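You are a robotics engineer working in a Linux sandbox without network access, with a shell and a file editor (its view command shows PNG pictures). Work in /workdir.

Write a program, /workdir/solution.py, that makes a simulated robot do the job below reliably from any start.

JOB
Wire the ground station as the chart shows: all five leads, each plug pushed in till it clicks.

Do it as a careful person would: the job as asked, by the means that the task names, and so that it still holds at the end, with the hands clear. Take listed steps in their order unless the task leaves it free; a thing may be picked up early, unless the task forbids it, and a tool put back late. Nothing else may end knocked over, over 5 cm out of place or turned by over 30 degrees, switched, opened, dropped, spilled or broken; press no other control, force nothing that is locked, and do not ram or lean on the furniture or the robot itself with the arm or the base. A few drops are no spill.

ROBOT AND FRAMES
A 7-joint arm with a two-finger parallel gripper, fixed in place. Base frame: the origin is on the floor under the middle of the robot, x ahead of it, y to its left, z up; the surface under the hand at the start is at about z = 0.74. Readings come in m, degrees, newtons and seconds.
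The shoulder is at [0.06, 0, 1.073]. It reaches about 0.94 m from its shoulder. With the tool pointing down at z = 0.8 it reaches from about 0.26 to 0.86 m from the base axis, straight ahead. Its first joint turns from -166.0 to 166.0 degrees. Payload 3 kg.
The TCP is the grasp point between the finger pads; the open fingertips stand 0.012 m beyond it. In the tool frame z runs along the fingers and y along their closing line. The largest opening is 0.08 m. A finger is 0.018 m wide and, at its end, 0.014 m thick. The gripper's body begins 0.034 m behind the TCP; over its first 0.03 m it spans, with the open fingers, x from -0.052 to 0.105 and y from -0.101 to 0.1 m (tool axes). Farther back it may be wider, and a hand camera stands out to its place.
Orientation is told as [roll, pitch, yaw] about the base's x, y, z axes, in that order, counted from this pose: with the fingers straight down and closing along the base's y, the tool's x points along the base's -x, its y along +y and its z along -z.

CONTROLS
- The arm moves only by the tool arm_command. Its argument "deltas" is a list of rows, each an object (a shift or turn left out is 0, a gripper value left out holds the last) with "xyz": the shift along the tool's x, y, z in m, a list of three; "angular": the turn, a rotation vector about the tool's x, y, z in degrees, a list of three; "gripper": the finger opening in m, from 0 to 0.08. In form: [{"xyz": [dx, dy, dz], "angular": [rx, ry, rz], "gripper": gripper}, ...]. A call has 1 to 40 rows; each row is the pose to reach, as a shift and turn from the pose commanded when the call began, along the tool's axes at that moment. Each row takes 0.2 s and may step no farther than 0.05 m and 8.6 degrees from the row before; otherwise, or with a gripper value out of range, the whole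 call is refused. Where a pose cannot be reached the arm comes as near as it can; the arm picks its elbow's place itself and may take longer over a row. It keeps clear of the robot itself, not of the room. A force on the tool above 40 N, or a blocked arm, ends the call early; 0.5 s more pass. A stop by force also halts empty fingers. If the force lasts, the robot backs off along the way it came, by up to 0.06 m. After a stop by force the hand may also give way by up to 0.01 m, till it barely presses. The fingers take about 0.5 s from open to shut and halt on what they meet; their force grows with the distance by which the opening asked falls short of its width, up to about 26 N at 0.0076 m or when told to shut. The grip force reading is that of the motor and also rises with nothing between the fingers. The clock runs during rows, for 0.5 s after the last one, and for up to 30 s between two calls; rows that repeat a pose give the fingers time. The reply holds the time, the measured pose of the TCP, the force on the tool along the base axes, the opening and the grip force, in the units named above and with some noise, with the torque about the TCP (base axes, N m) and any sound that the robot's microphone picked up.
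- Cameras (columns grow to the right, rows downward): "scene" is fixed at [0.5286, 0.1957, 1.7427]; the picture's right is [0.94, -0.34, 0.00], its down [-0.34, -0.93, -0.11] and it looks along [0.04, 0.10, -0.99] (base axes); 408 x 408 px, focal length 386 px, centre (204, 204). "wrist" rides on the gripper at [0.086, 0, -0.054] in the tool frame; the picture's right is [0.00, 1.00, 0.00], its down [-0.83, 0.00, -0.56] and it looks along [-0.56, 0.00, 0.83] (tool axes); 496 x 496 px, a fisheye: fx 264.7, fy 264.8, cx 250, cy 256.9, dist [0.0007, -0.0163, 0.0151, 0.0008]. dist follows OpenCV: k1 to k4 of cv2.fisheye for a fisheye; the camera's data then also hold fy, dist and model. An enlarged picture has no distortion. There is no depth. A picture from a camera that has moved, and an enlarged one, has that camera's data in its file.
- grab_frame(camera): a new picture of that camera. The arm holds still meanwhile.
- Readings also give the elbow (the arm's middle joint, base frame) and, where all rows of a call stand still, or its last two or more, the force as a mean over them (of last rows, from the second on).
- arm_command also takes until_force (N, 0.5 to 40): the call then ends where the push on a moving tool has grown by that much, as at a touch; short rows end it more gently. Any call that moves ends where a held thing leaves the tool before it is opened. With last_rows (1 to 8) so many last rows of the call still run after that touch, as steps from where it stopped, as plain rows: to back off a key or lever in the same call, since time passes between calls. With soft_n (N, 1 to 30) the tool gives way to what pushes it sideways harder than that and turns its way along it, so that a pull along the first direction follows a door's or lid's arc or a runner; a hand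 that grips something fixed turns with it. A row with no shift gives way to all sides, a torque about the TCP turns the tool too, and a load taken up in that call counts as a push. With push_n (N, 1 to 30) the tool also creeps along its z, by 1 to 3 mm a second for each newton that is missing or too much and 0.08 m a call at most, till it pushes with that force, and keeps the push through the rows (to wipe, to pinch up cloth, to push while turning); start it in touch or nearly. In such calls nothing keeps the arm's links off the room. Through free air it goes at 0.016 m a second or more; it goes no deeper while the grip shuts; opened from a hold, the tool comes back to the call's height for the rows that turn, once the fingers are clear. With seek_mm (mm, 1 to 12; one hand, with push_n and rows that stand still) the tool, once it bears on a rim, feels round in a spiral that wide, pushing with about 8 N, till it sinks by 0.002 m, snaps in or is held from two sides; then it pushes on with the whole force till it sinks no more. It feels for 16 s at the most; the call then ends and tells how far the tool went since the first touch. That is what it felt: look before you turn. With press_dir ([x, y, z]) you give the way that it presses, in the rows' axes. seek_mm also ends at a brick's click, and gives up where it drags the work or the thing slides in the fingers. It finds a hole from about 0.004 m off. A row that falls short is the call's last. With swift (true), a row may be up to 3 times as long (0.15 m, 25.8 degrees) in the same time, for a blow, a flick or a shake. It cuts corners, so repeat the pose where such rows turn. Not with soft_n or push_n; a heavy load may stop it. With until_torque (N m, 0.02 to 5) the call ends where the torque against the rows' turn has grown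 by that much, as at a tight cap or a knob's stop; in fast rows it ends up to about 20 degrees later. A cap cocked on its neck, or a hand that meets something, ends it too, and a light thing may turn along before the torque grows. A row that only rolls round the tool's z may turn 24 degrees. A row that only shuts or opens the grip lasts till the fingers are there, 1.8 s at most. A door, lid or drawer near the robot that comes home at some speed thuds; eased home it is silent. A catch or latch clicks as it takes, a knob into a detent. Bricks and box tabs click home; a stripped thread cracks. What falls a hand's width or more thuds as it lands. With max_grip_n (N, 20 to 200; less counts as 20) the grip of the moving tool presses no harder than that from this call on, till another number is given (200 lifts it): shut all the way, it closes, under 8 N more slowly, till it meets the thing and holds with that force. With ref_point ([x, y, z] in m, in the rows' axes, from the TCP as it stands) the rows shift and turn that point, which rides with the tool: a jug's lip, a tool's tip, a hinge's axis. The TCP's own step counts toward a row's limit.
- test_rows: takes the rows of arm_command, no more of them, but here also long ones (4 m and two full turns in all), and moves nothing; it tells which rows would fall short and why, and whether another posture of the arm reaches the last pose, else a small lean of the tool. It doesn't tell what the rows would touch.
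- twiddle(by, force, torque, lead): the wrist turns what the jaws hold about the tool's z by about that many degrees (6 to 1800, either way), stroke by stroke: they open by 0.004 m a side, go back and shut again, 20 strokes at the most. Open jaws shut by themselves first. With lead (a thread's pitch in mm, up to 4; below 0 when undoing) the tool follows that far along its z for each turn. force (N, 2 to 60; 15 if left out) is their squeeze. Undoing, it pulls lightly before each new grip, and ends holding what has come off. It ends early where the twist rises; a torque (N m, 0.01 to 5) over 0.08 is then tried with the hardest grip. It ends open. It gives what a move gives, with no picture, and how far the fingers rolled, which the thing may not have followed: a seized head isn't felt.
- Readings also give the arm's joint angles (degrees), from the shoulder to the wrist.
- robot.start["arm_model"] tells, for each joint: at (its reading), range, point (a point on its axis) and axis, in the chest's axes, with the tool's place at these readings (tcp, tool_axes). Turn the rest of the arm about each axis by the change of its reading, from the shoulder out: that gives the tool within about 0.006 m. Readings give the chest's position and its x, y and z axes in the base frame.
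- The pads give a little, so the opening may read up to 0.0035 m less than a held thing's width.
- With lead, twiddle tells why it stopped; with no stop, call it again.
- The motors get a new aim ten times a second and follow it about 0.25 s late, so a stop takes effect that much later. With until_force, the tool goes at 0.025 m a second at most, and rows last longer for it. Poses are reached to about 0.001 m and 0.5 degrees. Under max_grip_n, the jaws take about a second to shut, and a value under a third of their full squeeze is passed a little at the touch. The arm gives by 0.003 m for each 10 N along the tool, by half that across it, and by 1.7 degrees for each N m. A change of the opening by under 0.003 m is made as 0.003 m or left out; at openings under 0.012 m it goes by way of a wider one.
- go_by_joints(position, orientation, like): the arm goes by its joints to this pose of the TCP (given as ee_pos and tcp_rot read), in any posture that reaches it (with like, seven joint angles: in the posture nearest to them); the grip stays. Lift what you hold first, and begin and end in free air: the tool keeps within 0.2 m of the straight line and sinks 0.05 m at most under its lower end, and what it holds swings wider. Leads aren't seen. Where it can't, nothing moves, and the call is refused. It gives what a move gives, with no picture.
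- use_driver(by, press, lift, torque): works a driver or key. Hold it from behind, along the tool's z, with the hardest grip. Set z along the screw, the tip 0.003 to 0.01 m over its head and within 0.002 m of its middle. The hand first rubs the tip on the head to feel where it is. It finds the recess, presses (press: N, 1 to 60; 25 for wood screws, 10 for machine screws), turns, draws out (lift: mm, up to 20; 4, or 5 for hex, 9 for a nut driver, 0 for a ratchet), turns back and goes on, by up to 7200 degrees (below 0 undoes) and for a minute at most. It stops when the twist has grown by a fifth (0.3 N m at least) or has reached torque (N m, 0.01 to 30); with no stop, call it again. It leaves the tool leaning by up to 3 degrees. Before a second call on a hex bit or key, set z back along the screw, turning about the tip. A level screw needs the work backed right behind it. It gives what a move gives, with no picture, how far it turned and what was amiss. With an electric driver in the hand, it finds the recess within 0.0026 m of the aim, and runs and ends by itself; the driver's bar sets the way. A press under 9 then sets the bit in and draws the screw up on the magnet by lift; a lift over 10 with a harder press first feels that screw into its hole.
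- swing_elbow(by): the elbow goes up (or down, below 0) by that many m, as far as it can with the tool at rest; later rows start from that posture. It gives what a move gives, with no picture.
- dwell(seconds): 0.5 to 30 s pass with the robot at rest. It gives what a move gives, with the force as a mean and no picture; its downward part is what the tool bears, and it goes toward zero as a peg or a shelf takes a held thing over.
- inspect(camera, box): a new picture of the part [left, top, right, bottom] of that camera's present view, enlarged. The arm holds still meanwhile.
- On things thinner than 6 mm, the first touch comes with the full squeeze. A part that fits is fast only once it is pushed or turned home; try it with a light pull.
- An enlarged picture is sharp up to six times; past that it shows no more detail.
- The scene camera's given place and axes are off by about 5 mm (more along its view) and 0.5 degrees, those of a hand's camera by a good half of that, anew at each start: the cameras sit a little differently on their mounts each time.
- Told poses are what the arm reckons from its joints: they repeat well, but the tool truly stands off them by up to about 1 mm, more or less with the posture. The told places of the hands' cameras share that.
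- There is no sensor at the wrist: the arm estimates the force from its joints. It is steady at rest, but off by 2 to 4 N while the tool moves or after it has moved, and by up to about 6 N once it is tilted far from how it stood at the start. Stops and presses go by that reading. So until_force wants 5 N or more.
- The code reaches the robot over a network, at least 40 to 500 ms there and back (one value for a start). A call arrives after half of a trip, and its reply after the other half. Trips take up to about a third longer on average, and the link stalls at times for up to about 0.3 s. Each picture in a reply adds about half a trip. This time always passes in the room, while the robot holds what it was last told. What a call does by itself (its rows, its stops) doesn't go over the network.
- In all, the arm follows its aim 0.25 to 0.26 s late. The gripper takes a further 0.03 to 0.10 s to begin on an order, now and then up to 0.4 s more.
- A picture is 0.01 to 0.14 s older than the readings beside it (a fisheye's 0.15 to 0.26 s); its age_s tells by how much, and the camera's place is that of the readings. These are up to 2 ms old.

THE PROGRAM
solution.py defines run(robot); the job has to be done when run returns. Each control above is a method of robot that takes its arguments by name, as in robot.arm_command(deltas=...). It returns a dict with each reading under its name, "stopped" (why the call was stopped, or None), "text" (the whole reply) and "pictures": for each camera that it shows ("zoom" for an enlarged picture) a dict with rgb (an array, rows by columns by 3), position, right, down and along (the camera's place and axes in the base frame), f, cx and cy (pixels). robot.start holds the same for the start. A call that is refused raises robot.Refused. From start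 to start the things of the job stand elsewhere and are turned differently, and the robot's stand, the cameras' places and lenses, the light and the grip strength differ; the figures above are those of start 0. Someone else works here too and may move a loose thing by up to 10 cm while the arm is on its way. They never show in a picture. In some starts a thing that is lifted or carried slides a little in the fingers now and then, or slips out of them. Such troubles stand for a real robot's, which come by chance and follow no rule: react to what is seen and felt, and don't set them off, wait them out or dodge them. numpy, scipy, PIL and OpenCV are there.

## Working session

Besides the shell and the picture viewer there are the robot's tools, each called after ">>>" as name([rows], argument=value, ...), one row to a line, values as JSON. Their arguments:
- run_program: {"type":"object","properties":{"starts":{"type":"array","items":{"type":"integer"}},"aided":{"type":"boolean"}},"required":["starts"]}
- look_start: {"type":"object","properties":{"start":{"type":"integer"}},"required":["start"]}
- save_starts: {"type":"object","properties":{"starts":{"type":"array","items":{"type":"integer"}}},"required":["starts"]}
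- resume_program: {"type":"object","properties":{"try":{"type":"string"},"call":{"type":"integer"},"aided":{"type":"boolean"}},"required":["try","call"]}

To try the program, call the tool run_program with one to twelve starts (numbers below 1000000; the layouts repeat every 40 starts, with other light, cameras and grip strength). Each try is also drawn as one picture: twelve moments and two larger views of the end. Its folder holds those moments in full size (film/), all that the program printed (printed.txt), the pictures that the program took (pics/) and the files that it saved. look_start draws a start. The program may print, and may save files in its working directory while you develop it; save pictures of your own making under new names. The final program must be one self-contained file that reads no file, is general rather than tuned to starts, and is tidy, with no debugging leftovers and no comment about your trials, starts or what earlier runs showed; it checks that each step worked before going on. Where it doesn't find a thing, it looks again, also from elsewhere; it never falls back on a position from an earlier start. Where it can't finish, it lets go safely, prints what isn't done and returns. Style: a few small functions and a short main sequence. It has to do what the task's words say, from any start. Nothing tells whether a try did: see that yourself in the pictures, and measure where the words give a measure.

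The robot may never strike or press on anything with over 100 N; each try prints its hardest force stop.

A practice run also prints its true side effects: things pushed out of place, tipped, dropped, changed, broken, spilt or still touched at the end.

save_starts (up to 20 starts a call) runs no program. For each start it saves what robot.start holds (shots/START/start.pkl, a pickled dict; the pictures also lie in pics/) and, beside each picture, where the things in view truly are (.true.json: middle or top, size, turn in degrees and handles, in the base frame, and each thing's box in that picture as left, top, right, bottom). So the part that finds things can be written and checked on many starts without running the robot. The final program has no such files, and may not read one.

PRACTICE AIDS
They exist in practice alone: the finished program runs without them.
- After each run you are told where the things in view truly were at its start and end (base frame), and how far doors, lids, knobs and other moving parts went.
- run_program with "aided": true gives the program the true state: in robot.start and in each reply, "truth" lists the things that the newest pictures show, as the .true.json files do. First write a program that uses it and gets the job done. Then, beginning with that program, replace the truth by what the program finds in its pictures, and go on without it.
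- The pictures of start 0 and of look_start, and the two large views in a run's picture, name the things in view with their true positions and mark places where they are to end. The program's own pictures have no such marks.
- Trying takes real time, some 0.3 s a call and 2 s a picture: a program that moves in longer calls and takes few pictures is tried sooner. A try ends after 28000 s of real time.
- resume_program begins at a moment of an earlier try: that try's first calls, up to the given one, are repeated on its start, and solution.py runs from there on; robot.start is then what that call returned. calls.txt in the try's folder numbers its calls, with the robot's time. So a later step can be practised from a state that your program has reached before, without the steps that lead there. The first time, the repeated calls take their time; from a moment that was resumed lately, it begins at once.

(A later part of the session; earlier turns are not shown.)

>>> run_program(starts=[64,65,66,67,68,69,71,72,74,75,76,78])

```text
start 64: the program ran to its end; ended at 989 s after 731 calls; force stops 0; side effects: none; picture: runs/033_start64/film.png
truly, at the start (base frame, m): yellow lead middle [0.405, 0.476, 0.742]; yellow lead plug middle [0.454, 0.563, 0.745], turned -43.0 degrees; yellow lead plug middle [0.489, 0.53, 0.745], turned -43.0 degrees; red lead middle [0.399, 0.381, 0.742]; red lead plug middle [0.485, 0.461, 0.745], turned -59.0 degrees; red lead plug middle [0.51, 0.42, 0.745], turned -59.0 degrees; white lead middle [0.51, 0.3, 0.742]; white lead plug middle [0.553, 0.392, 0.744], turned -38.0 degrees; white lead plug middle [0.59, 0.362, 0.744], turned -38.0 degrees; blue lead middle [0.605, 0.24, 0.742]; blue lead plug middle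 [0.663, 0.337, 0.745], turned -47.0 degrees; blue lead plug middle [0.704, 0.309, 0.745], turned -42.0 degrees; black lead middle [0.574, 0.185, 0.744]; black lead plug middle [0.632, 0.264, 0.745], turned -48.0 degrees; black lead plug middle [0.66, 0.23, 0.745], turned -50.0 degrees
truly, at the end (base frame, m): yellow lead middle [0.454, 0.48, 0.76]; yellow lead plug middle [0.485, 0.582, 0.776], turned -45.0 degrees; yellow lead plug middle [0.556, 0.511, 0.776], turned -45.0 degrees; red lead middle [0.572, 0.395, 0.766]; red lead plug middle [0.516, 0.547, 0.776], turned -45.0 degrees; red lead plug middle [0.656, 0.406, 0.776], turned -45.0 degrees; white lead middle [0.578, 0.359, 0.758]; white lead plug middle [0.587, 0.477, 0.775], turned -45.0 degrees; white lead plug middle [0.689, 0.374, 0.775], turned -45.0 degrees; blue lead middle [0.621, 0.298, 0.756]; blue lead plug middle [0.619, 0.443, 0.776], turned -45.0 degrees; blue lead plug middle [0.764, 0.298, 0.776], turned -45.0 degrees; black lead middle [0.697, 0.236, 0.762]; black lead plug middle [0.721, 0.341, 0.777], turned -45.0 degrees; black lead plug middle [0.801, 0.261, 0.776], turned -44.0 degrees; wiring chart middle [0.826, 0.573, 0.888], turned -53.0 degrees
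r5 n199 6 whi (235,-75,5) h-29 s1.07 c3.3 a-3 m10 e(-28,10,12) | dz 7.7 F-1 gap 9.0 MISS | --
r7 n253 <pop, pop, pop@242> 6 whi (282,-23,5) h-29 s1.16 c5.9 p4 a-2 m32 l10 | dz -0.3 F3 gap -1.0 | own 0.65 oth 0.00 sag 0.00 pus -0.26 OK
r10 n351 4 blu (279,-59,5) h9 s0.87 c4.4 a0 e(-29,-5,13) | dz 9.3 F2 gap 6.0 MISS | --
r13 n440 7 bla (304,-141,7) h65 s1.15 c1.1 a-3 m10 | dz -0.0 F3 gap -1.2 | bac 19.2 own 0.79 oth 0.12 park (320,-119) --
   nothing to take; plugs [('red', array([279., -71.,   3.]), 1.15)]
10 of 10 plugs have clicked home.
rounds 27 cal 35 0.31 outs [1.5, 1.0, 1.5, 0.9, 0.8, 1.5, 1.2, 1.5, 1.7, 3.5] real 1340

start 65: the program ran to its end; ended at 681 s after 504 calls; force stops 0; side effects: none; picture: runs/033_start65/film.png
truly, at the start (base frame, m): yellow lead middle [0.321, 0.559, 0.742]; yellow lead plug middle [0.377, 0.641, 0.745], turned -48.0 degrees; yellow lead plug middle [0.409, 0.606, 0.745], turned -48.0 degrees; red lead middle [0.397, 0.488, 0.742]; red lead plug middle [0.493, 0.556, 0.745], turned -67.0 degrees; red lead plug middle [0.512, 0.512, 0.745], turned -67.0 degrees; white lead middle [0.534, 0.394, 0.742]; white lead plug middle [0.554, 0.494, 0.744], turned -25.0 degrees; white lead plug middle [0.597, 0.473, 0.744], turned -25.0 degrees; blue lead middle [0.621, 0.31, 0.742]; blue lead plug middle [0.657, 0.422, 0.745], turned -29.0 degrees; blue lead plug middle [0.699, 0.398, 0.745], turned -29.0 degrees; black lead middle [0.669, 0.258, 0.742]; black lead plug middle [0.716, 0.344, 0.745], turned -43.0 degrees; black lead plug middle [0.752, 0.311, 0.745], turned -43.0 degrees
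truly, at the end (base frame, m): yellow lead middle [0.418, 0.587, 0.759]; yellow lead plug middle [0.45, 0.688, 0.776], turned -45.0 degrees; yellow lead plug middle [0.521, 0.617, 0.776], turned -45.0 degrees; red lead middle [0.476, 0.511, 0.758]; red lead plug middle [0.48, 0.653, 0.776], turned -45.0 degrees; red lead plug middle [0.621, 0.512, 0.776], turned -45.0 degrees; white lead middle [0.538, 0.467, 0.76]; white lead plug middle [0.552, 0.583, 0.776], turned -45.0 degrees; white lead plug middle [0.654, 0.48, 0.776], turned -45.0 degrees; blue lead middle [0.584, 0.405, 0.759]; blue lead plug middle [0.583, 0.549, 0.776], turned -45.0 degrees; blue lead plug middle [0.729, 0.404, 0.776], turned -45.0 degrees; black lead middle [0.661, 0.343, 0.762]; black lead plug middle [0.686, 0.447, 0.776], turned -45.0 degrees; black lead plug middle [0.766, 0.367, 0.776], turned -45.0 degrees; lithium cell middle [0.99, 0.12, 0.779], turned 135.0 degrees
r7 n264 8 blu (374,-39,5) h-26 s1.01 c2.4 p3 a-3 m20 l6 | dz 0.7 F0 gap -0.4 | own 0.99 oth 0.00 sag 0.00 pus -7.4 sag 0.00 pus -8.8 sag 0.00 pus -0.22 OK
r8 n316 9 bla (479,-64,6) h2 s1.23 c0.8 p4 a-2 l6 | dz 0.0 F3 gap -1.2 | own 0.95 oth 0.02 sag 0.00 dep -8.2 sag 0.00 dep -6.6 pus 1.5 OK
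r9 n358 7 bla (415,-29,5) h-5 s0.99 c6.8 CABLE p7 a-58 m4 | dz 0.6 F1 gap -1.2 | park (420,-99) --
10 of 10 plugs have clicked home.
rounds 15 cal 35 0.24 outs [0.8, 0.8, 0.8, 0.2, 0.8, 0.6, 0.5, 1.0, 0.5, 0.9] real 988

start 66: the program ran to its end; ended at 709 s after 480 calls; force stops 0; side effects: none; picture: runs/033_start66/film.png
truly, at the start (base frame, m): yellow lead middle [0.291, 0.504, 0.742]; yellow lead plug middle [0.347, 0.586, 0.745], turned -48.0 degrees; yellow lead plug middle [0.379, 0.551, 0.745], turned -48.0 degrees; red lead middle [0.398, 0.422, 0.742]; red lead plug middle [0.423, 0.537, 0.745], turned -24.0 degrees; red lead plug middle [0.467, 0.517, 0.745], turned -24.0 degrees; white lead middle [0.46, 0.374, 0.742]; white lead plug middle [0.526, 0.453, 0.744], turned -55.0 degrees; white lead plug middle [0.552, 0.412, 0.744], turned -49.0 degrees; blue lead middle [0.422, 0.283, 0.743]; blue lead plug middle [0.467, 0.393, 0.746], turned -36.0 degrees; blue lead plug middle [0.515, 0.355, 0.745], turned -39.0 degrees; black lead middle [0.601, 0.223, 0.742]; black lead plug middle [0.669, 0.293, 0.745], turned -58.0 degrees; black lead plug middle [0.694, 0.252, 0.745], turned -58.0 degrees
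truly, at the end (base frame, m): yellow lead middle [0.383, 0.552, 0.759]; yellow lead plug middle [0.415, 0.652, 0.776], turned -45.0 degrees; yellow lead plug middle [0.485, 0.582, 0.776], turned -45.0 degrees; red lead middle [0.442, 0.474, 0.758]; red lead plug middle [0.445, 0.617, 0.776], turned -45.0 degrees; red lead plug middle [0.586, 0.477, 0.776], turned -45.0 degrees; white lead middle [0.505, 0.43, 0.759]; white lead plug middle [0.517, 0.548, 0.776], turned -45.0 degrees; white lead plug middle [0.619, 0.445, 0.776], turned -45.0 degrees; blue lead middle [0.548, 0.371, 0.756]; blue lead plug middle [0.547, 0.513, 0.775], turned -45.0 degrees; blue lead plug middle [0.694, 0.368, 0.776], turned -45.0 degrees; black lead middle [0.627, 0.307, 0.759]; black lead plug middle [0.651, 0.412, 0.776], turned -45.0 degrees; black lead plug middle [0.73, 0.332, 0.775], turned -45.0 degrees; lithium cell middle [0.955, 0.085, 0.779], turned 135.0 degrees
r1 n72 7 bla (419,-27,4) h-5 s1.23 c6.0 CABLE a-40 | dz 0.8 F1 gap -1.1 | park (410,-59) --
r9 n325 AGAIN 6 out 0.5 <pop@332> sag 0.00 pus -2.2 OK
r10 n355 AGAIN 9 out 1.0 <pop@364> sag 0.00 dep -6.7 pus 1.4 OK
r11 n388 1 red (97,-54,4) h16 s0.98 c6.8 CABLE p4 a-59 | dz 0.4 F1 gap -1.1 | park (120,-119) --
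10 of 10 plugs have clicked home.
rounds 14 cal 35 0.15 outs [1.0, 0.5, 1.2, 0.6, 1.0, 1.2, 0.3, 0.5, 0.9, 0.5] real 1021

start 67: the program ran to its end; ended at 970 s after 699 calls; force stops 0; side effects: none; picture: runs/033_start67/film.png
truly, at the start (base frame, m): yellow lead middle [0.395, 0.391, 0.742]; yellow lead plug middle [0.414, 0.489, 0.745], turned -25.0 degrees; yellow lead plug middle [0.457, 0.469, 0.745], turned -25.0 degrees; red lead middle [0.418, 0.419, 0.746]; red lead plug middle [0.525, 0.465, 0.745], turned -79.0 degrees; red lead plug middle [0.533, 0.418, 0.745], turned -80.0 degrees; white lead middle [0.543, 0.308, 0.742]; white lead plug middle [0.601, 0.393, 0.744], turned -47.0 degrees; white lead plug middle [0.633, 0.357, 0.744], turned -47.0 degrees; blue lead middle [0.618, 0.224, 0.743]; blue lead plug middle [0.664, 0.332, 0.745], turned -35.0 degrees; blue lead plug middle [0.703, 0.304, 0.746], turned -37.0 degrees; black lead middle [0.664, 0.203, 0.744]; black lead plug middle [0.741, 0.264, 0.745], turned -65.0 degrees; black lead plug middle [0.761, 0.221, 0.745], turned -65.0 degrees
truly, at the end (base frame, m): yellow lead middle [0.454, 0.481, 0.759]; yellow lead plug middle [0.485, 0.582, 0.776], turned -45.0 degrees; yellow lead plug middle [0.556, 0.511, 0.776], turned -45.0 degrees; red lead middle [0.521, 0.407, 0.774]; red lead plug middle [0.516, 0.546, 0.776], turned 136.0 degrees; red lead plug middle [0.656, 0.405, 0.776], turned 141.0 degrees; white lead middle [0.574, 0.361, 0.759]; white lead plug middle [0.588, 0.477, 0.776], turned -45.0 degrees; white lead plug middle [0.689, 0.374, 0.776], turned -45.0 degrees; blue lead middle [0.623, 0.297, 0.758]; blue lead plug middle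 [0.619, 0.443, 0.776], turned -45.0 degrees; blue lead plug middle [0.764, 0.298, 0.776], turned -45.0 degrees; black lead middle [0.7, 0.235, 0.763]; black lead plug middle [0.721, 0.341, 0.777], turned -44.0 degrees; black lead plug middle [0.801, 0.261, 0.776], turned -45.0 degrees; wiring chart middle [0.862, 0.594, 0.888], turned -44.0 degrees
r4 n170 1 red (136,-79,6) h-29 s1.16 c0.2 p-6 a-4 | dz 0.4 F-0 gap -1.5 | own 0.86 oth 0.00 sag 0.00 dep -7.1 pus -2.6 sag 0.00 dep -7.6 pus -7.8 sag 0.00 dep -10.5 sag 0.00 dep -6.6 pus -1.05 OK
r5 n232 5 red (152,-104,5) h-55 s1.24 c0.2 a-3 | dz 0.6 F-0 gap -1.3 | own 0.85 oth 0.00 sag 0.00 dep -7.9 sag 0.00 dep -7.1 pus -1.8 OK
r6 n269 AGAIN 7 out 1.3 <pop@276> sag 0.00 dep -6.5 pus -0.71 OK
r9 n366 AGAIN 7 out 2.0 <pop@375> sag 0.00 dep -6.8 pus -0.48 OK
r10 n399 4 blu (304,-64,6) h18 s0.81 c7.7 CABLE p4 a-50 m4 | dz 0.4 F-0 gap -1.8 | park (310,-129) --
r12 n455 8 blu (312,-45,8) h32 s0.91 c7.8 CABLE p-4 a-81 m-12 z17 | dz -0.2 F-2 gap -0.9 | park (319,-79) --
r13 n478 8 blu (317,-48,8) h29 s0.79 c8.5 CABLE p-9 a-42 m4 z20 e(14,-21,0) | dz 0.1 F-0 gap -0.6 | park (290,-79) --
r14 n501 8 blu (316,-36,10) h22 s0.67 c7.4 CABLE p-12 a-70 m8 z20 | dz -0.3 F-0 gap -0.9 | park (369,-59) --
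r15 n522 8 blu (322,-38,9) h22 s0.77 c7.2 CABLE p-16 a-61 m4 z24 | dz 0.3 F-0 gap -0.9 | park (390,-79) <pop@530> --
r16 n544 7 bla (397,-23,5) h-46 s1.15 c9.4 CABLE a-40 m28 l6 | dz 0.5 F0 gap -2.0 | park (399,-69) --
r18 n599 7 bla (365,-41,10) h2 s0.77 c6.0 CABLE p-20 a-42 z26 | dz 0.1 F-1 gap -2.0 | park (350,-69) --
r19 n620 7 bla (350,-67,7) h1 s1.00 c0.2 p-10 a-4 fla 12.9 gap -0.40 f 10.8 | dz 0.1 F2 gap -1.3 | own 0.77 oth 0.03 sag 0.00 dep -9.0 sag 0.00 dep -7.0 pus 0.30 OK
10 of 10 plugs have clicked home.
rounds 22 cal 35 0.16 outs [1.0, 1.5, 1.8, 0.5, 1.0, 1.5, 0.5, 1.5, 0.5, 2.0] real 1268

start 68: the program ran to its end; ended at 718 s after 433 calls; force stops 0; side effects: none; picture: runs/033_start68/film.png
truly, at the start (base frame, m): yellow lead middle [0.597, 0.06, 0.742]; yellow lead plug middle [0.694, 0.084, 0.745], turned -90.0 degrees; yellow lead plug middle [0.694, 0.035, 0.745], turned -90.0 degrees; red lead middle [0.646, -0.012, 0.742]; red lead plug middle [0.76, 0.016, 0.745], turned -88.0 degrees; red lead plug middle [0.762, -0.032, 0.745], turned -88.0 degrees; white lead middle [0.579, -0.035, 0.743]; white lead plug middle [0.679, -0.016, 0.744], turned -93.0 degrees; white lead plug middle [0.676, -0.064, 0.744], turned -93.0 degrees; blue lead middle [0.639, -0.257, 0.744]; blue lead plug middle [0.744, -0.203, 0.745], turned -75.0 degrees; blue lead plug middle [0.754, -0.25, 0.745], turned -76.0 degrees; black lead middle [0.637, -0.32, 0.744]; black lead plug middle [0.733, -0.308, 0.745], turned -95.0 degrees; black lead plug middle [0.73, -0.352, 0.745], turned -95.0 degrees
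truly, at the end (base frame, m): yellow lead middle [0.714, 0.078, 0.758]; yellow lead plug middle [0.804, 0.118, 0.776], turned -90.0 degrees; yellow lead plug middle [0.804, 0.018, 0.776], turned -90.0 degrees; red lead middle [0.698, -0.027, 0.758]; red lead plug middle [0.801, 0.072, 0.776], turned -90.0 degrees; red lead plug middle [0.801, -0.127, 0.776], turned -90.0 degrees; white lead middle [0.71, -0.101, 0.764]; white lead plug middle [0.803, -0.028, 0.776], turned -88.0 degrees; white lead plug middle [0.802, -0.173, 0.776], turned -90.0 degrees; blue lead middle [0.702, -0.17, 0.755]; blue lead plug middle [0.801, -0.074, 0.776], turned -90.0 degrees; blue lead plug middle [0.801, -0.279, 0.776], turned -92.0 degrees; black lead middle [0.743, -0.249, 0.767]; black lead plug middle [0.801, -0.219, 0.776], turned -90.0 degrees; black lead plug middle [0.801, -0.331, 0.776], turned -91.0 degrees; wiring chart middle [1.101, -0.11, 0.888], turned -105.0 degrees
r9 n336 7 bla (444,-65,8) h-69 s1.02 c14.2 CABLE p-12 a-89 m-12 z26 e(-25,-4,0) | dz 0.1 F-2 gap -1.1 | park (470,-109) --
r10 n357 <pop@346> 9 bla (470,-93,7) h-39 s1.19 c1.8 p-4 a-3 l10 | dz 0.3 F-1 gap -1.3 | own 0.67 oth 0.02 sag 4.4 dep -8.5 sag 2.9 dep -7.7 pus 0.17 OK
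10 of 10 plugs have clicked home.
rounds 12 cal 35 0.12 outs [0.8, 0.8, 0.8, 1.4, 0.7, 1.0, 0.4, 0.1, 0.9, 1.5] real 1058

start 69: the program ran to its end; ended at 756 s after 516 calls; force stops 0; side effects: none; picture: runs/033_start69/film.png
truly, at the start (base frame, m): yellow lead middle [0.316, 0.477, 0.744]; yellow lead plug middle [0.354, 0.567, 0.745], turned -34.0 degrees; yellow lead plug middle [0.365, 0.558, 0.745], turned -19.0 degrees; red lead middle [0.37, 0.466, 0.742]; red lead plug middle [0.47, 0.534, 0.745], turned -69.0 degrees; red lead plug middle [0.482, 0.486, 0.745], turned -62.0 degrees; white lead middle [0.498, 0.365, 0.742]; white lead plug middle [0.532, 0.461, 0.744], turned -33.0 degrees; white lead plug middle [0.572, 0.434, 0.744], turned -33.0 degrees; blue lead middle [0.537, 0.298, 0.742]; blue lead plug middle [0.607, 0.392, 0.745], turned -48.0 degrees; blue lead plug middle [0.638, 0.357, 0.745], turned -48.0 degrees; black lead middle [0.632, 0.246, 0.742]; black lead plug middle [0.676, 0.334, 0.745], turned -40.0 degrees; black lead plug middle [0.712, 0.303, 0.745], turned -40.0 degrees
truly, at the end (base frame, m): yellow lead middle [0.384, 0.551, 0.759]; yellow lead plug middle [0.415, 0.652, 0.776], turned -45.0 degrees; yellow lead plug middle [0.485, 0.582, 0.776], turned -45.0 degrees; red lead middle [0.441, 0.475, 0.758]; red lead plug middle [0.445, 0.618, 0.776], turned -45.0 degrees; red lead plug middle [0.586, 0.477, 0.776], turned -45.0 degrees; white lead middle [0.502, 0.432, 0.759]; white lead plug middle [0.517, 0.548, 0.775], turned -45.0 degrees; white lead plug middle [0.619, 0.444, 0.775], turned -45.0 degrees; blue lead middle [0.552, 0.367, 0.757]; blue lead plug middle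 [0.548, 0.514, 0.776], turned -45.0 degrees; blue lead plug middle [0.694, 0.368, 0.776], turned -45.0 degrees; black lead middle [0.63, 0.305, 0.761]; black lead plug middle [0.651, 0.412, 0.775], turned -45.0 degrees; black lead plug middle [0.73, 0.332, 0.776], turned -45.0 degrees; wiring chart middle [0.717, 0.68, 0.888], turned -40.0 degrees
r1 n70 7 bla (397,-39,4) h9 s1.15 c5.1 p5 a1 m-10 l3 z18 | dz 5.9 F10 gap -11.0 MISS | --
r2 n92 7 bla (396,-36,3) h6 s1.03 c6.2 CABLE a-40 m4 | dz 0.2 F-0 gap -1.4 | park (420,-59) --
r4 n147 5 red (164,-81,4) h-16 s1.24 c0.2 a-3 | dz -0.0 F-1 gap -1.4 | own 0.92 oth 0.00 sag 3.0 dep -7.8 sag 3.0 dep -7.2 pus -3.2 sag 5.3 park (180,-89) --
10 of 10 plugs have clicked home.
rounds 18 cal 35 0.20 outs [1.2, 1.2, 1.8, 0.6, 0.5, 1.2, 0.8, 2.0, 1.0, 3.8] real 1063

start 71: the program ran to its end; ended at 1340 s after 839 calls; force stops 1, the hardest at 53 N; side effects: none; picture: runs/033_start71/film.png
truly, at the start (base frame, m): yellow lead middle [0.26, 0.454, 0.747]; yellow lead plug middle [0.292, 0.547, 0.745], turned -31.0 degrees; yellow lead plug middle [0.31, 0.535, 0.745], turned -16.0 degrees; red lead middle [0.315, 0.456, 0.744]; red lead plug middle [0.389, 0.535, 0.745], turned -61.0 degrees; red lead plug middle [0.426, 0.51, 0.745], turned -56.0 degrees; white lead middle [0.285, 0.408, 0.743]; white lead plug middle [0.354, 0.481, 0.744], turned -59.0 degrees; white lead plug middle [0.383, 0.443, 0.744], turned -59.0 degrees; blue lead middle [0.428, 0.274, 0.742]; blue lead plug middle [0.488, 0.375, 0.745], turned -42.0 degrees; blue lead plug middle [0.523, 0.342, 0.745], turned -42.0 degrees; black lead middle [0.565, 0.235, 0.742]; black lead plug middle [0.597, 0.327, 0.745],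 turned -33.0 degrees; black lead plug middle [0.638, 0.301, 0.745], turned -33.0 degrees
truly, at the end (base frame, m): yellow lead middle [0.334, 0.54, 0.761]; yellow lead plug middle [0.343, 0.652, 0.776], turned -46.0 degrees; yellow lead plug middle [0.415, 0.582, 0.775], turned -45.0 degrees; red lead middle [0.417, 0.507, 0.795]; red lead plug middle [0.374, 0.617, 0.775], turned -44.0 degrees; red lead plug middle [0.515, 0.477, 0.776], turned -45.0 degrees; white lead middle [0.419, 0.453, 0.766]; white lead plug middle [0.445, 0.548, 0.775], turned -47.0 degrees; white lead plug middle [0.547, 0.445, 0.776], turned -47.0 degrees; blue lead middle [0.478, 0.369, 0.758]; blue lead plug middle [0.477, 0.514, 0.776], turned -45.0 degrees; blue lead plug middle [0.623, 0.368, 0.776], turned -45.0 degrees; black lead middle [0.555, 0.307, 0.762]; black lead plug middle [0.58, 0.412, 0.776], turned -45.0 degrees; black lead plug middle [0.66, 0.332, 0.776], turned -45.0 degrees; lithium cell middle [0.884, 0.085, 0.779], turned 135.0 degrees
r3 n133 7 bla (393,-40,5) h11 s0.81 c6.8 CABLE p4 a-59 m4 | dz 0.3 F2 gap -1.5 | park (420,-99) --
r8 n285 2 yel (104,-72,5) h5 s0.86 c8.0 CABLE a-80 m-48 | dz 0.1 F1 gap -1.3 | park (99,-89) --
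r9 n306 2 yel (124,-130,10) h-67 s1.17 c4.6 a-7 z17 | dz -0.0 F0 gap -1.2 | own 0.72 oth 0.01 sag 0.38 dep -9.3 pus 1.11 sag 4.4 dep -8.1 pus 1.8 sag 4.4 dep -8.3 pus 0.72 sag 6.2 park (90,-129) --
r11 n397 1 red (119,-30,7) h-6 s0.95 c7.2 CABLE a-59 m8 z17 | dz 0.1 F2 gap -1.3 | park (120,-59) --
r12 n420 1 red (118,-54,7) h9 s1.03 c6.0 CABLE a-39 m12 z23 | dz 0.1 F-0 gap -1.3 | park (90,-109) --
   !! call 457 stopped in row 12: the force on the tool passed its limit at 53 N (the readings are from after the stop); the commanded pose is now the measured one [-0.6, 4.8, -1.0]
r13 n443 5 red (61,-123,7) h83 s1.15 c1.4 p11 a1 fla 12.8 gap -0.50 f 10.9 | dz 0.0 F0 gap -1.3 | own 0.77 oth 0.03 park (80,-169) <pop@458> --
r14 n473 2 yel (124,-112,7) h-50 s1.18 c0.5 p-4 a0 | dz 0.1 F0 gap -1.2 | own 0.86 oth 0.00 sag 0.00 dep -12.9 sag 0.00 dep -10.1 pus 2.5 OK
r15 n511 1 red (69,-168,5) h63 s1.28 c2.3 a-3 e(-15,-5,13) | dz 0.1 F1 gap -1.3 | own 0.86 oth 0.00 sag 0.00 dep -7.7 sag 0.00 dep -7.2 pus -0.41 OK
r16 n554 5 red (25,-45,6) h50 s1.18 c9.4 CABLE p7 a-68 m-12 e(12,9,8) | dz 4.0 F1 gap -4.0 MISS | --
r17 n575 <pop@564> 1 red (-57,-104,0) h98 s0.77 c2.8 p-10 a-5 fla 6.5 gap -1.10 f 2.1 | dz -7.4 F2 gap -6.6 MISS | --
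r18 n600 1 red (-58,-105,-5) h100 s0.75 c6.5 CABLE p-20 a-56 m-20 l3 z29 | dz 0.7 F1 gap -1.1 | park (10,-189) --
r19 n624 1 red (32,-43,14) h61 s0.56 c6.0 CABLE p-26 a-46 z41 | dz -0.0 F1 gap -4.0 MISS | --
   !! short 702 [ 0.0013 -0.0074 -0.0055]
   !! short 703 [ 0.0012 -0.0077 -0.006 ]
   !! short 704 [ 0.0015 -0.0089 -0.0064]
   !! short 705 [ 0.0013 -0.0114 -0.0093]
r21 n686 5 red (39,-59,7) h59 s1.15 c10.6 p5 a-6 m-32 l13 | dz 0.0 F1 gap -1.3 | own 0.94 oth 0.00 sag 0.00 dep -7.0 pus -4.4 sag 9.4 park (69,-59) --
   nothing to take; plugs []
r23 n737 5 red (113,-67,11) h19 s0.00 c7.6 CABLE a-64 m-84 z32 | dz 0.2 F1 gap -1.5 | park (140,-160) --
10 of 10 plugs have clicked home.
rounds 26 cal 35 0.14 outs [1.8, 1.0, 1.0, 1.0, 0.5, 0.5, 0.9, 0.5, 0.2, 1.0] real 1790

start 72: the program ran to its end; ended at 1641 s after 999 calls; force stops 1, the hardest at 40 N; side effects: none; picture: runs/033_start72/film.png
truly, at the start (base frame, m): yellow lead middle [0.344, 0.359, 0.742]; yellow lead plug middle [0.366, 0.456, 0.745], turned -27.0 degrees; yellow lead plug middle [0.409, 0.434, 0.745], turned -27.0 degrees; red lead middle [0.39, 0.278, 0.742]; red lead plug middle [0.443, 0.383, 0.745], turned -39.0 degrees; red lead plug middle [0.481, 0.353, 0.745], turned -39.0 degrees; white lead middle [0.487, 0.238, 0.742]; white lead plug middle [0.531, 0.33, 0.744], turned -39.0 degrees; white lead plug middle [0.568, 0.299, 0.744], turned -39.0 degrees; blue lead middle [0.554, 0.151, 0.742]; blue lead plug middle [0.593, 0.26, 0.745], turned -31.0 degrees; blue lead plug middle [0.636, 0.237, 0.745], turned -33.0 degrees; black lead middle [0.605, 0.107, 0.742]; black lead plug middle [0.65, 0.195, 0.745], turned -42.0 degrees; black lead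 plug middle [0.685, 0.162, 0.745], turned -41.0 degrees
truly, at the end (base frame, m): yellow lead middle [0.383, 0.411, 0.76]; yellow lead plug middle [0.415, 0.511, 0.776], turned -45.0 degrees; yellow lead plug middle [0.485, 0.44, 0.776], turned -45.0 degrees; red lead middle [0.44, 0.342, 0.757]; red lead plug middle [0.445, 0.476, 0.776], turned -45.0 degrees; red lead plug middle [0.586, 0.335, 0.776], turned -44.0 degrees; white lead middle [0.506, 0.288, 0.76]; white lead plug middle [0.517, 0.407, 0.776], turned -45.0 degrees; white lead plug middle [0.619, 0.303, 0.776], turned -45.0 degrees; blue lead middle [0.549, 0.235, 0.754]; blue lead plug middle [0.548, 0.372, 0.776], turned -45.0 degrees; blue lead plug middle [0.694, 0.227, 0.776], turned -45.0 degrees; black lead middle [0.627, 0.166, 0.761]; black lead plug middle [0.651, 0.27, 0.776], turned -45.0 degrees; black lead plug middle [0.731, 0.19, 0.776], turned -44.0 degrees; wiring chart middle [0.774, 0.571, 0.888], turned -47.0 degrees
r3 n140 7 bla (377,-53,4) h22 s1.13 c6.0 CABLE a-40 m4 | dz 0.5 F-0 gap -1.7 | park (400,-69) --
r6 n230 8 blu (343,-48,6) h-22 s1.00 c5.2 a-7 m10 l6 e(29,-6,14) | dz 2.4 F7 gap -0.7 | bac 32.4 own 0.98 oth 0.00 <pop@239> sag 0.00 pus -5.3 OK
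   !! call 266 stopped in row 15: the force on the tool passed its limit at 40 N (the readings are from after the stop); the commanded pose is now the measured one [-0.3, 0.6, 0.0]
r7 n262 7 bla (312,-60,5) h37 s0.92 c1.8 p-8 a-4 m-20 | dz 0.1 F1 gap -1.3 | own 0.92 oth 0.00 sag 0.00 dep -4.6 pus -0.64 sag 0.00 dep -4.3 pus -0.89 sag 0.00 dep -4.6 pus -3.6 sag 0.00 dep -4.9 pus 0.69 sag 0.00 dep -5.2 pus 0.25 sag 0.00 dep -5.2 pus -1.4 sag 0.00 dep -5.1 pus -4.9 park (339,-59) --
r8 n362 7 bla (338,-64,6) h18 s0.82 c1.8 p-14 a-4 fla 14.3 gap -1.3 f 10.1 | dz 2.5 F-0 gap -1.3 | own 0.67 oth 0.13 park (309,-89) --
r13 n523 3 whi (209,-51,5) h15 s0.90 c8.4 CABLE a-37 e(15,4,8) | dz 4.7 F12 gap -4.0 MISS | --
r14 n546 3 whi (203,-53,6) h26 s0.93 c10.5 a-7 m-10 e(26,-14,12) | dz 6.6 F4 gap 9.6 MISS | --
r15 n568 3 whi (207,-48,5) h25 s0.99 c10.5 CABLE p8 a-36 m-40 e(15,-4,8) | dz 6.9 F3 gap 26.0 MISS | --
r16 n590 3 whi (206,-46,4) h25 s0.99 c12.5 p3 a-6 m-10 l13 e(25,-14,11) | dz 5.6 F3 gap 9.6 MISS | <pop, pop@598> --
r17 n610 5 red (233,-30,6) h-1 s1.17 c4.6 a0 l3 z18 | dz 6.1 F9 gap -11.0 MISS | --
r18 n631 5 red (234,-30,4) h-3 s1.18 c4.2 p5 a1 l3 z18 | dz 6.3 F6 gap -11.0 MISS | --
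r19 n652 4 blu (168,-27,9) h27 s0.92 c6.4 CABLE p-8 a-41 m-16 z20 | dz -0.1 F0 gap -1.3 | park (140,-59) --
r20 n673 4 blu (136,-60,9) h26 s0.84 c2.6 p-10 a-1 m-10 fla 12.9 gap -0.30 f 0.00 | dz 0.1 F-0 gap -0.7 | own 0.96 oth 0.00 sag 0.00 pus -4.5 sag 0.00 pus -4.1 sag 0.00 pus -8.5 sag 0.00 pus -1.04 sag 0.00 pus -3.8 sag 0.00 pus -3.9 sag 0.00 pus -8.8 park (140,-89) --
r23 n841 3 whi (205,-22,6) h15 s0.99 c8.3 CABLE a-47 e(13,-7,8) | dz 0.6 F1 gap -1.3 | park (250,-69) --
10 of 10 plugs have clicked home.
rounds 32 cal 35 0.24 outs [0.9, 2.0, 1.4, 1.4, 1.2, 1.2, 0.9, 5.5, 1.3, 3.8] real 2008

start 74: the program ran to its end; ended at 674 s after 416 calls; force stops 0; side effects: none; picture: runs/033_start74/film.png
truly, at the start (base frame, m): yellow lead middle [0.266, 0.518, 0.742]; yellow lead plug middle [0.323, 0.6, 0.745], turned -49.0 degrees; yellow lead plug middle [0.355, 0.564, 0.745], turned -49.0 degrees; red lead middle [0.333, 0.414, 0.744]; red lead plug middle [0.373, 0.526, 0.745], turned -27.0 degrees; red lead plug middle [0.405, 0.502, 0.745], turned -30.0 degrees; white lead middle [0.361, 0.372, 0.742]; white lead plug middle [0.44, 0.447, 0.744], turned -55.0 degrees; white lead plug middle [0.45, 0.397, 0.744], turned -53.0 degrees; blue lead middle [0.488, 0.285, 0.742]; blue lead plug middle [0.557, 0.377, 0.745], turned -42.0 degrees; blue lead plug middle [0.592, 0.344, 0.745], turned -42.0 degrees; black lead middle [0.481, 0.192, 0.742]; black lead plug middle [0.528, 0.278, 0.745], turned -42.0 degrees; black lead plug middle [0.563, 0.245, 0.745], turned -42.0 degrees
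truly, at the end (base frame, m): yellow lead middle [0.312, 0.552, 0.76]; yellow lead plug middle [0.344, 0.652, 0.776], turned -45.0 degrees; yellow lead plug middle [0.415, 0.582, 0.776], turned -45.0 degrees; red lead middle [0.37, 0.475, 0.757]; red lead plug middle [0.374, 0.617, 0.776], turned -45.0 degrees; red lead plug middle [0.514, 0.477, 0.775], turned -47.0 degrees; white lead middle [0.431, 0.433, 0.759]; white lead plug middle [0.446, 0.548, 0.776], turned -45.0 degrees; white lead plug middle [0.548, 0.445, 0.776], turned -45.0 degrees; blue lead middle [0.475, 0.374, 0.758]; blue lead plug middle [0.477, 0.514, 0.776], turned -45.0 degrees; blue lead plug middle [0.623, 0.369, 0.776], turned -45.0 degrees; black lead middle [0.556, 0.307, 0.762]; black lead plug middle [0.58, 0.412, 0.776], turned -45.0 degrees; black lead plug middle [0.66, 0.332, 0.776], turned -45.0 degrees; wiring chart middle [0.704, 0.674, 0.888], turned -49.0 degrees
   !! call 114 stopped in row 6: the held thing left the tool; the commanded pose is now the measured one [0.9, 0.4, -1.2]
r2 n106 3 whi (213,-88,6) h-10 s1.22 c0.2 p7 a-2 | dz 0.5 F-1 gap -0.8 | own 0.82 oth 0.00 --
r3 n128 5 red (148,-73,5) h12 s1.25 c0.2 a-3 | dz 0.4 F-1 gap -1.1 | own 0.92 oth 0.00 sag 0.00 dep -7.3 pus -3.9 sag 0.00 dep -7.1 pus -3.6 OK
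   !! call 216 stopped in row 7: the held thing left the tool; the commanded pose is now the measured one [0.5, -0.3, -0.6]
r5 n206 3 whi (205,-68,5) h-9 s1.21 c0.2 a-3 | dz 1.1 F-1 gap -0.8 | own 0.87 oth 0.00 --
10 of 10 plugs have clicked home.
rounds 12 cal 33 0.11 outs [1.0, 0.8, 0.8, 0.3, 0.8, 1.4, 0.1, 0.8, 0.2, 1.2] real 960

start 75: the program ran to its end; ended at 520 s after 368 calls; force stops 0; side effects: none; picture: runs/033_start75/film.png
truly, at the start (base frame, m): yellow lead middle [0.319, 0.563, 0.742]; yellow lead plug middle [0.372, 0.647, 0.745], turned -46.0 degrees; yellow lead plug middle [0.405, 0.612, 0.745], turned -46.0 degrees; red lead middle [0.367, 0.47, 0.742]; red lead plug middle [0.431, 0.568, 0.745], turned -45.0 degrees; red lead plug middle [0.465, 0.534, 0.745], turned -45.0 degrees; white lead middle [0.404, 0.412, 0.742]; white lead plug middle [0.466, 0.493, 0.744], turned -51.0 degrees; white lead plug middle [0.496, 0.455, 0.744], turned -51.0 degrees; blue lead middle [0.418, 0.343, 0.742]; blue lead plug middle [0.515, 0.408, 0.745], turned -68.0 degrees; blue lead plug middle [0.533, 0.364, 0.745], turned -68.0 degrees; black lead middle [0.516, 0.224, 0.742]; black lead plug middle [0.557, 0.313, 0.745], turned -39.0 degrees; black lead plug middle [0.595, 0.283, 0.745], turned -39.0 degrees
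truly, at the end (base frame, m): yellow lead middle [0.348, 0.587, 0.759]; yellow lead plug middle [0.379, 0.688, 0.776], turned -45.0 degrees; yellow lead plug middle [0.45, 0.617, 0.776], turned -45.0 degrees; red lead middle [0.404, 0.512, 0.758]; red lead plug middle [0.41, 0.653, 0.776], turned -45.0 degrees; red lead plug middle [0.55, 0.512, 0.776], turned -47.0 degrees; white lead middle [0.467, 0.467, 0.759]; white lead plug middle [0.481, 0.583, 0.776], turned -45.0 degrees; white lead plug middle [0.583, 0.48, 0.776], turned -45.0 degrees; blue lead middle [0.514, 0.405, 0.759]; blue lead plug middle [0.513, 0.55, 0.776], turned -45.0 degrees; blue lead plug middle [0.658, 0.404, 0.776], turned -45.0 degrees; black lead middle [0.592, 0.343, 0.759]; black lead plug middle [0.615, 0.447, 0.776], turned -45.0 degrees; black lead plug middle [0.695, 0.367, 0.776], turned -45.0 degrees; lithium cell middle [0.919, 0.12, 0.779], turned 135.0 degrees
10 of 10 plugs have clicked home.
rounds 10 cal 35 0.15 outs [1.2, 1.2, 1.2, 0.5, 1.1, 1.5, 0.0, 1.0, 0.5, 0.5] real 819

start 76: the program ran to its end; ended at 792 s after 460 calls; force stops 0; side effects: none; picture: runs/033_start76/film.png
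truly, at the start (base frame, m): yellow lead middle [0.215, 0.511, 0.744]; yellow lead plug middle [0.242, 0.607, 0.745], turned -28.0 degrees; yellow lead plug middle [0.274, 0.587, 0.746], turned -25.0 degrees; red lead middle [0.261, 0.519, 0.742]; red lead plug middle [0.358, 0.588, 0.745], turned -67.0 degrees; red lead plug middle [0.376, 0.543, 0.745], turned -65.0 degrees; white lead middle [0.396, 0.396, 0.742]; white lead plug middle [0.415, 0.493, 0.744], turned -28.0 degrees; white lead plug middle [0.462, 0.477, 0.744], turned -25.0 degrees; blue lead middle [0.444, 0.298, 0.742]; blue lead plug middle [0.501, 0.4, 0.745], turned -41.0 degrees; blue lead plug middle [0.537, 0.369, 0.745], turned -41.0 degrees; black lead middle [0.346, 0.319, 0.744]; black lead plug middle [0.407, 0.394, 0.746], turned -51.0 degrees; black lead plug middle [0.437, 0.357, 0.745], turned -55.0 degrees
truly, at the end (base frame, m): yellow lead middle [0.272, 0.595, 0.758]; yellow lead plug middle [0.309, 0.688, 0.776], turned -45.0 degrees; yellow lead plug middle [0.379, 0.617, 0.776], turned -45.0 degrees; red lead middle [0.331, 0.52, 0.758]; red lead plug middle [0.339, 0.653, 0.776], turned -45.0 degrees; red lead plug middle [0.479, 0.512, 0.775], turned -46.0 degrees; white lead middle [0.396, 0.469, 0.758]; white lead plug middle [0.411, 0.583, 0.776], turned -45.0 degrees; white lead plug middle [0.513, 0.48, 0.776], turned -45.0 degrees; blue lead middle [0.444, 0.404, 0.758]; blue lead plug middle [0.442, 0.549, 0.776], turned -45.0 degrees; blue lead plug middle [0.587, 0.404, 0.776], turned -45.0 degrees; black lead middle [0.52, 0.343, 0.762]; black lead plug middle [0.545, 0.447, 0.776], turned -45.0 degrees; black lead plug middle [0.624, 0.367, 0.776],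 turned -46.0 degrees; wiring chart middle [0.659, 0.745, 0.888], turned -29.0 degrees
r1 n69 2 yel (76,-66,5) h-30 s1.26 c6.0 CABLE a-39 m-4 | dz -0.1 F3 gap -1.0 | park (50,-79) --
r9 n314 9 bla (324,-144,6) h-33 s1.07 c7.2 CABLE a-60 m4 | dz 0.1 F2 gap -1.3 | park (279,-199) --
r11 n368 7 bla (226,-147,8) h88 s0.94 c5.8 p-11 a-5 m10 z17 fla 15.9 gap -0.50 f 5.2 | dz -1.1 F5 gap -1.0 | bac 20.3 own 0.80 oth 0.13 park (210,-119) --
r12 n397 7 bla (225,-129,9) h83 s1.19 c2.2 p-9 a-4 e(-13,1,4) fla 12.4 gap -0.50 f 13.6 | dz -0.2 F2 gap -1.0 | own 0.79 oth 0.13 park (190,-109) --
10 of 10 plugs have clicked home.
rounds 14 cal 35 0.18 outs [0.9, 0.9, 1.8, 0.5, 0.5, 1.5, 0.6, 0.8, 0.9, 0.5] real 1129

start 78: the program ran to its end; ended at 701 s after 491 calls; force stops 1, the hardest at 40 N; side effects: none; picture: runs/033_start78/film.png
truly, at the start (base frame, m): yellow lead middle [0.198, 0.521, 0.742]; yellow lead plug middle [0.267, 0.592, 0.745], turned -58.0 degrees; yellow lead plug middle [0.293, 0.551, 0.745], turned -58.0 degrees; red lead middle [0.267, 0.394, 0.742]; red lead plug middle [0.32, 0.499, 0.745], turned -38.0 degrees; red lead plug middle [0.357, 0.469, 0.745], turned -38.0 degrees; white lead middle [0.332, 0.35, 0.742]; white lead plug middle [0.385, 0.437, 0.744], turned -45.0 degrees; white lead plug middle [0.419, 0.403, 0.744], turned -45.0 degrees; blue lead middle [0.471, 0.25, 0.742]; blue lead plug middle [0.537, 0.347, 0.745], turned -46.0 degrees; blue lead plug middle [0.571, 0.312, 0.745], turned -46.0 degrees; black lead middle [0.512, 0.182, 0.742]; black lead plug middle [0.572, 0.26, 0.745], turned -51.0 degrees; black lead plug middle [0.602, 0.223, 0.745], turned -51.0 degrees
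truly, at the end (base frame, m): yellow lead middle [0.276, 0.517, 0.759]; yellow lead plug middle [0.309, 0.617, 0.776], turned -45.0 degrees; yellow lead plug middle [0.379, 0.546, 0.776], turned -45.0 degrees; red lead middle [0.336, 0.438, 0.758]; red lead plug middle [0.339, 0.582, 0.775], turned -45.0 degrees; red lead plug middle [0.48, 0.441, 0.776], turned -45.0 degrees; white lead middle [0.397, 0.396, 0.759]; white lead plug middle [0.411, 0.512, 0.776], turned -44.0 degrees; white lead plug middle [0.513, 0.409, 0.776], turned -45.0 degrees; blue lead middle [0.442, 0.335, 0.759]; blue lead plug middle [0.442, 0.479, 0.776], turned -45.0 degrees; blue lead plug middle [0.588, 0.333, 0.776], turned -45.0 degrees; black lead middle [0.52, 0.272, 0.762]; black lead plug middle [0.545, 0.376, 0.776], turned -45.0 degrees; black lead plug middle [0.624, 0.296, 0.776], turned -45.0 degrees; wiring chart middle [0.692, 0.606, 0.888], turned -58.0 degrees
r3 n135 3 whi (181,-83,4) h0 s1.25 c0.2 a-3 | dz -0.2 F0 gap -0.8 | own 0.84 oth 0.00 sag 10.0 park (180,-59) --
   !! call 169 stopped in row 1: the force on the tool passed its limit at 40 N (the readings are from after the stop); the commanded pose is now the measured one [0.1, -1.5, -1.8]
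   !! short 261 [ 0.0001 -0.0088 -0.0045]
r6 n224 5 red (138,-82,6) h6 s1.20 c2.3 a-3 e(-15,-1,14) | dz 0.8 F2 gap -1.3 | own 0.92 oth 0.00 sag 3.0 dep -9.4 sag 2.6 dep -9.2 sag 3.0 dep -7.5 pus -1.8 sag 7.2 park (190,-59) --
r10 n377 7 bla (425,-27,6) h-13 s1.05 c6.4 CABLE p6 a-49 m4 | dz 0.6 F2 gap -1.4 | park (410,-89) --
r12 n435 8 blu (387,-39,6) h-48 s1.00 c8.1 CABLE p5 a-89 m12 | dz 0.4 F3 gap -1.1 | park (399,-99) --
10 of 10 plugs have clicked home.
rounds 14 cal 33 0.15 outs [1.0, 1.5, 1.5, 0.6, 0.5, 1.0, 0.5, 0.5, 0.9, 0.5] real 1016
```

```bash
cd /workdir && for s in 64 66 67; do echo == $s; cut -c1-170 runs/033_start$s/lines.txt | sed 's/ own [0-9.]* oth 0.0[0-9] sag 0.00//; s/sag 0.00//g; s/ gap -[01]\.[0-9]* |/|/'; echo; done
```

```text
== 64
r0 n38 0 yel (-10,-50,7) h1 s1.28 c0.8 p3 a-3 l6 | dz -0.5 F0| dep -10.3 pus -0.87 OK
r1 n72 2 yel (44,-35,5) h-3 s1.27 c0.8 p3 a-3 l6 | dz -0.4 F1| dep -10.4 pus 0.87 OK
r2 n106 5 red (129,-108,5) h-13 s1.28 c0.2 a-3 | dz 0.8 F2| dep -6.5 pus -0.53 OK
r3 n137 1 red (87,-91,5) h40 s1.10 c3.7 a-3 e(-29,2,13) | dz 0.2 F3| dep -6.3 pus -1.4 OK
r4 n169 3 whi (179,-96,4) h7 s1.25 c0.2 a-3 | dz -0.3 F2| pus 0.42 OK
r5 n199 6 whi (235,-75,5) h-29 s1.07 c3.3 a-3 m10 e(-28,10,12) | dz 7.7 F-1 gap 9.0 MISS | --
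r6 n221 6 whi (244,-65,4) h-33 s1.16 c5.2 a-3 m10 e(-27,-10,12) | dz -0.2 F2| bac 48.0 pus -1.2 OK
r7 n253 <pop, pop, pop@242> 6 whi (282,-23,5) h-29 s1.16 c5.9 p4 a-2 m32 l10 | dz -0.3 F3| pus -0.26 OK
r8 n284 1 red (129,-63,11) h26 s0.83 c4.0 p-19 a-3 l3 e(-5,-15,19) fla 13.0 gap -0.40 f 11.8 | dz 0.6 F2| dep -5.1 pus 2.5 OK
r9 n318 8 blu (346,-49,5) h3 s1.02 c2.6 a-3 l6 e(0,-13,4) | dz -0.1 F0| bac 23.3 pus 1.4 OK
r10 n351 4 blu (279,-59,5) h9 s0.87 c4.4 a0 e(-29,-5,13) | dz 9.3 F2 gap 6.0 MISS | --
r11 n373 4 blu (277,-58,5) h13 s0.93 c3.3 p3 a-7 e(-13,8,13) | dz 3.1 F9| pus -1.7 OK
r12 n405 9 bla (370,-136,3) h-3 s1.17 c2.6 a-3 m10 e(1,-13,4) | dz -0.2 F1| bac 16.2 dep -7.3 pus -2.0 OK
r13 n440 7 bla (304,-141,7) h65 s1.15 c1.1 a-3 m10 | dz -0.0 F3| bac 19.2 own 0.79 oth 0.12 park (320,-119) --
r14 n465 7 bla (314,-123,4) h60 s1.17 c0.2 p-4 a-4 | dz -0.1 F1| dep -6.2 pus 1.3 OK
r16 n509 5 red (279,-71,5) h-68 s1.09 c9.9 a-7 m32 l13 e(-15,-2,13) | dz 0.0 F2| dep -7.0 pus -8.0 OK
r17 n543 PRESS 3 out 2.3 pus -1.6 OK
r17 n543 PRESS 9 out 4.5 pus -0.88 OK
r17 n543 PRESS 6 out 4.8 pus 0.78 OK
r18 n591 PRESS 1 out 2.0 pus -1.08 OK
r19 n615 PRESS 2 out 2.0 pus -1.03 OK
r19 n615 PRESS 0 out 5.2 pus -1.3 OK
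r20 n647 PRESS 7 out 2.0 pus -1.3 OK
r21 n669 PRESS 9 out 4.2 pus -0.98 OK
r22 n691 PRESS 0 out 5.8 pus 0.29 OK
r22 n691 PRESS 1 out 5.8 pus -2.0 OK
r22 n691 PRESS 7 out 5.8 pus -1.6 OK

== 66
r0 n38 9 bla (480,-96,5) h-14 s1.19 c0.2 a-3 | dz 0.3 F2| dep -6.4 pus 0.74 OK
r1 n72 7 bla (419,-27,4) h-5 s1.23 c6.0 CABLE a-40 | dz 0.8 F1| park (410,-59) --
r2 n93 7 bla (394,-46,5) h15 s1.11 c0.8 a-3 l6 | dz 0.2 F0| dep -6.4 pus -0.18 OK
r3 n127 0 yel (-1,-109,4) h-3 s1.28 c0.2 a-3 | dz -0.1 F2| dep -8.3 pus -0.25 OK
r4 n161 2 yel (67,-80,4) h-31 s1.15 c5.0 a-7 m-10 e(-9,-10,4) | dz 0.6 F0| dep -8.9 pus 0.68 OK
r5 n194 4 blu (220,-158,7) h9 s0.97 c4.4 p-3 a-4 z17 | dz 0.9 F1| bac 19.9 pus -2.0 OK
r6 n228 8 blu (310,-139,6) h-31 s1.18 c0.2 a-3 | dz 0.5 F2| bac 20.6 pus 0.54 OK
r7 n260 6 whi (267,-84,7) h-5 s1.05 c0.2 p4 a-3 | dz 0.3 F0| pus 0.57 OK
r8 n292 3 whi (213,-49,5) h21 s1.02 c3.2 a-3 m-10 l6 e(13,-8,11) | dz 1.3 F3| pus -0.96 OK
r9 n325 AGAIN 6 out 0.5 <pop@332>  pus -2.2 OK
r10 n355 AGAIN 9 out 1.0 <pop@364>  dep -6.7 pus 1.4 OK
r11 n388 1 red (97,-54,4) h16 s0.98 c6.8 CABLE p4 a-59 | dz 0.4 F1| park (120,-119) --
r12 n411 1 red (114,-116,6) h15 s1.29 c0.2 a-3 | dz 0.8 F0| dep -6.8 pus 0.25 OK
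r13 n445 5 red (135,-66,6) h-18 s1.14 c2.0 a-3 e(-4,-13,4) | dz 1.1 F0| bac 13.5 dep -7.0 pus 0.15 OK

== 67
r0 n38 0 yel (16,-130,5) h20 s1.29 c0.2 p4 a-2 | dz 0.5 F-0| dep -8.5 pus -1.7 OK
r1 n70 2 yel (71,-68,5) h-29 s1.13 c5.4 a-3 m10 z17 e(4,13,0) | dz 0.8 F-2| dep -8.6 pus -0.95 OK
r2 n104 9 bla (448,-72,4) h-19 s1.10 c0.4 a-3 l3 | dz 0.1 F-0| dep -6.9 pus -1.12 OK
r3 n138 7 bla (397,-40,5) h-9 s1.20 c0.8 a-3 l6 | dz 0.3 F-0| dep -6.7 pus 0.01 OK
r4 n170 1 red (136,-79,6) h-29 s1.16 c0.2 p-6 a-4 | dz 0.4 F-0| dep -7.1 pus -2.6  dep -7.6 pus -7.8  dep -10.5 sag 0
r5 n232 5 red (152,-104,5) h-55 s1.24 c0.2 a-3 | dz 0.6 F-0| dep -7.9  dep -7.1 pus -1.8 OK
r6 n269 AGAIN 7 out 1.3 <pop@276>  dep -6.5 pus -0.71 OK
r7 n300 6 whi (262,-66,5) h-3 s1.06 c1.9 a-7 | dz 0.1 F2| pus -0.13 OK
r8 n333 3 whi (216,-59,6) h18 s1.12 c2.3 p6 a-2 e(-14,7,12) | dz -0.1 F2| pus -0.78 OK
r9 n366 AGAIN 7 out 2.0 <pop@375>  dep -6.8 pus -0.48 OK
r10 n399 4 blu (304,-64,6) h18 s0.81 c7.7 CABLE p4 a-50 m4 | dz 0.4 F-0| park (310,-129) --
r11 n422 4 blu (282,-114,6) h36 s0.93 c1.6 a-7 m10 | dz 0.3 F-0| bac 20.2 pus -6.8 OK
r12 n455 8 blu (312,-45,8) h32 s0.91 c7.8 CABLE p-4 a-81 m-12 z17 | dz -0.2 F-2| park (319,-79) --
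r13 n478 8 blu (317,-48,8) h29 s0.79 c8.5 CABLE p-9 a-42 m4 z20 e(14,-21,0) | dz 0.1 F-0| park (290,-79) --
r14 n501 8 blu (316,-36,10) h22 s0.67 c7.4 CABLE p-12 a-70 m8 z20 | dz -0.3 F-0| park (369,-59) --
r15 n522 8 blu (322,-38,9) h22 s0.77 c7.2 CABLE p-16 a-61 m4 z24 | dz 0.3 F-0| park (390,-79) <pop@530> --
r16 n544 7 bla (397,-23,5) h-46 s1.15 c9.4 CABLE a-40 m28 l6 | dz 0.5 F0 gap -2.0 | park (399,-69) --
r17 n566 8 blu (341,-56,6) h22 s0.91 c1.5 p-4 a-3 l3 | dz 0.4 F0| pus -1.3 OK
r18 n599 7 bla (365,-41,10) h2 s0.77 c6.0 CABLE p-20 a-42 z26 | dz 0.1 F-1 gap -2.0 | park (350,-69) --
r19 n620 7 bla (350,-67,7) h1 s1.00 c0.2 p-10 a-4 fla 12.9 gap -0.40 f 10.8 | dz 0.1 F2| dep -9.0  dep -7.0 pus 0.30 OK
r20 n665 PRESS 7 out 5.8 pus -1.7 OK
r20 n665 PRESS 9 out 3.8 pus -1.18 OK
```

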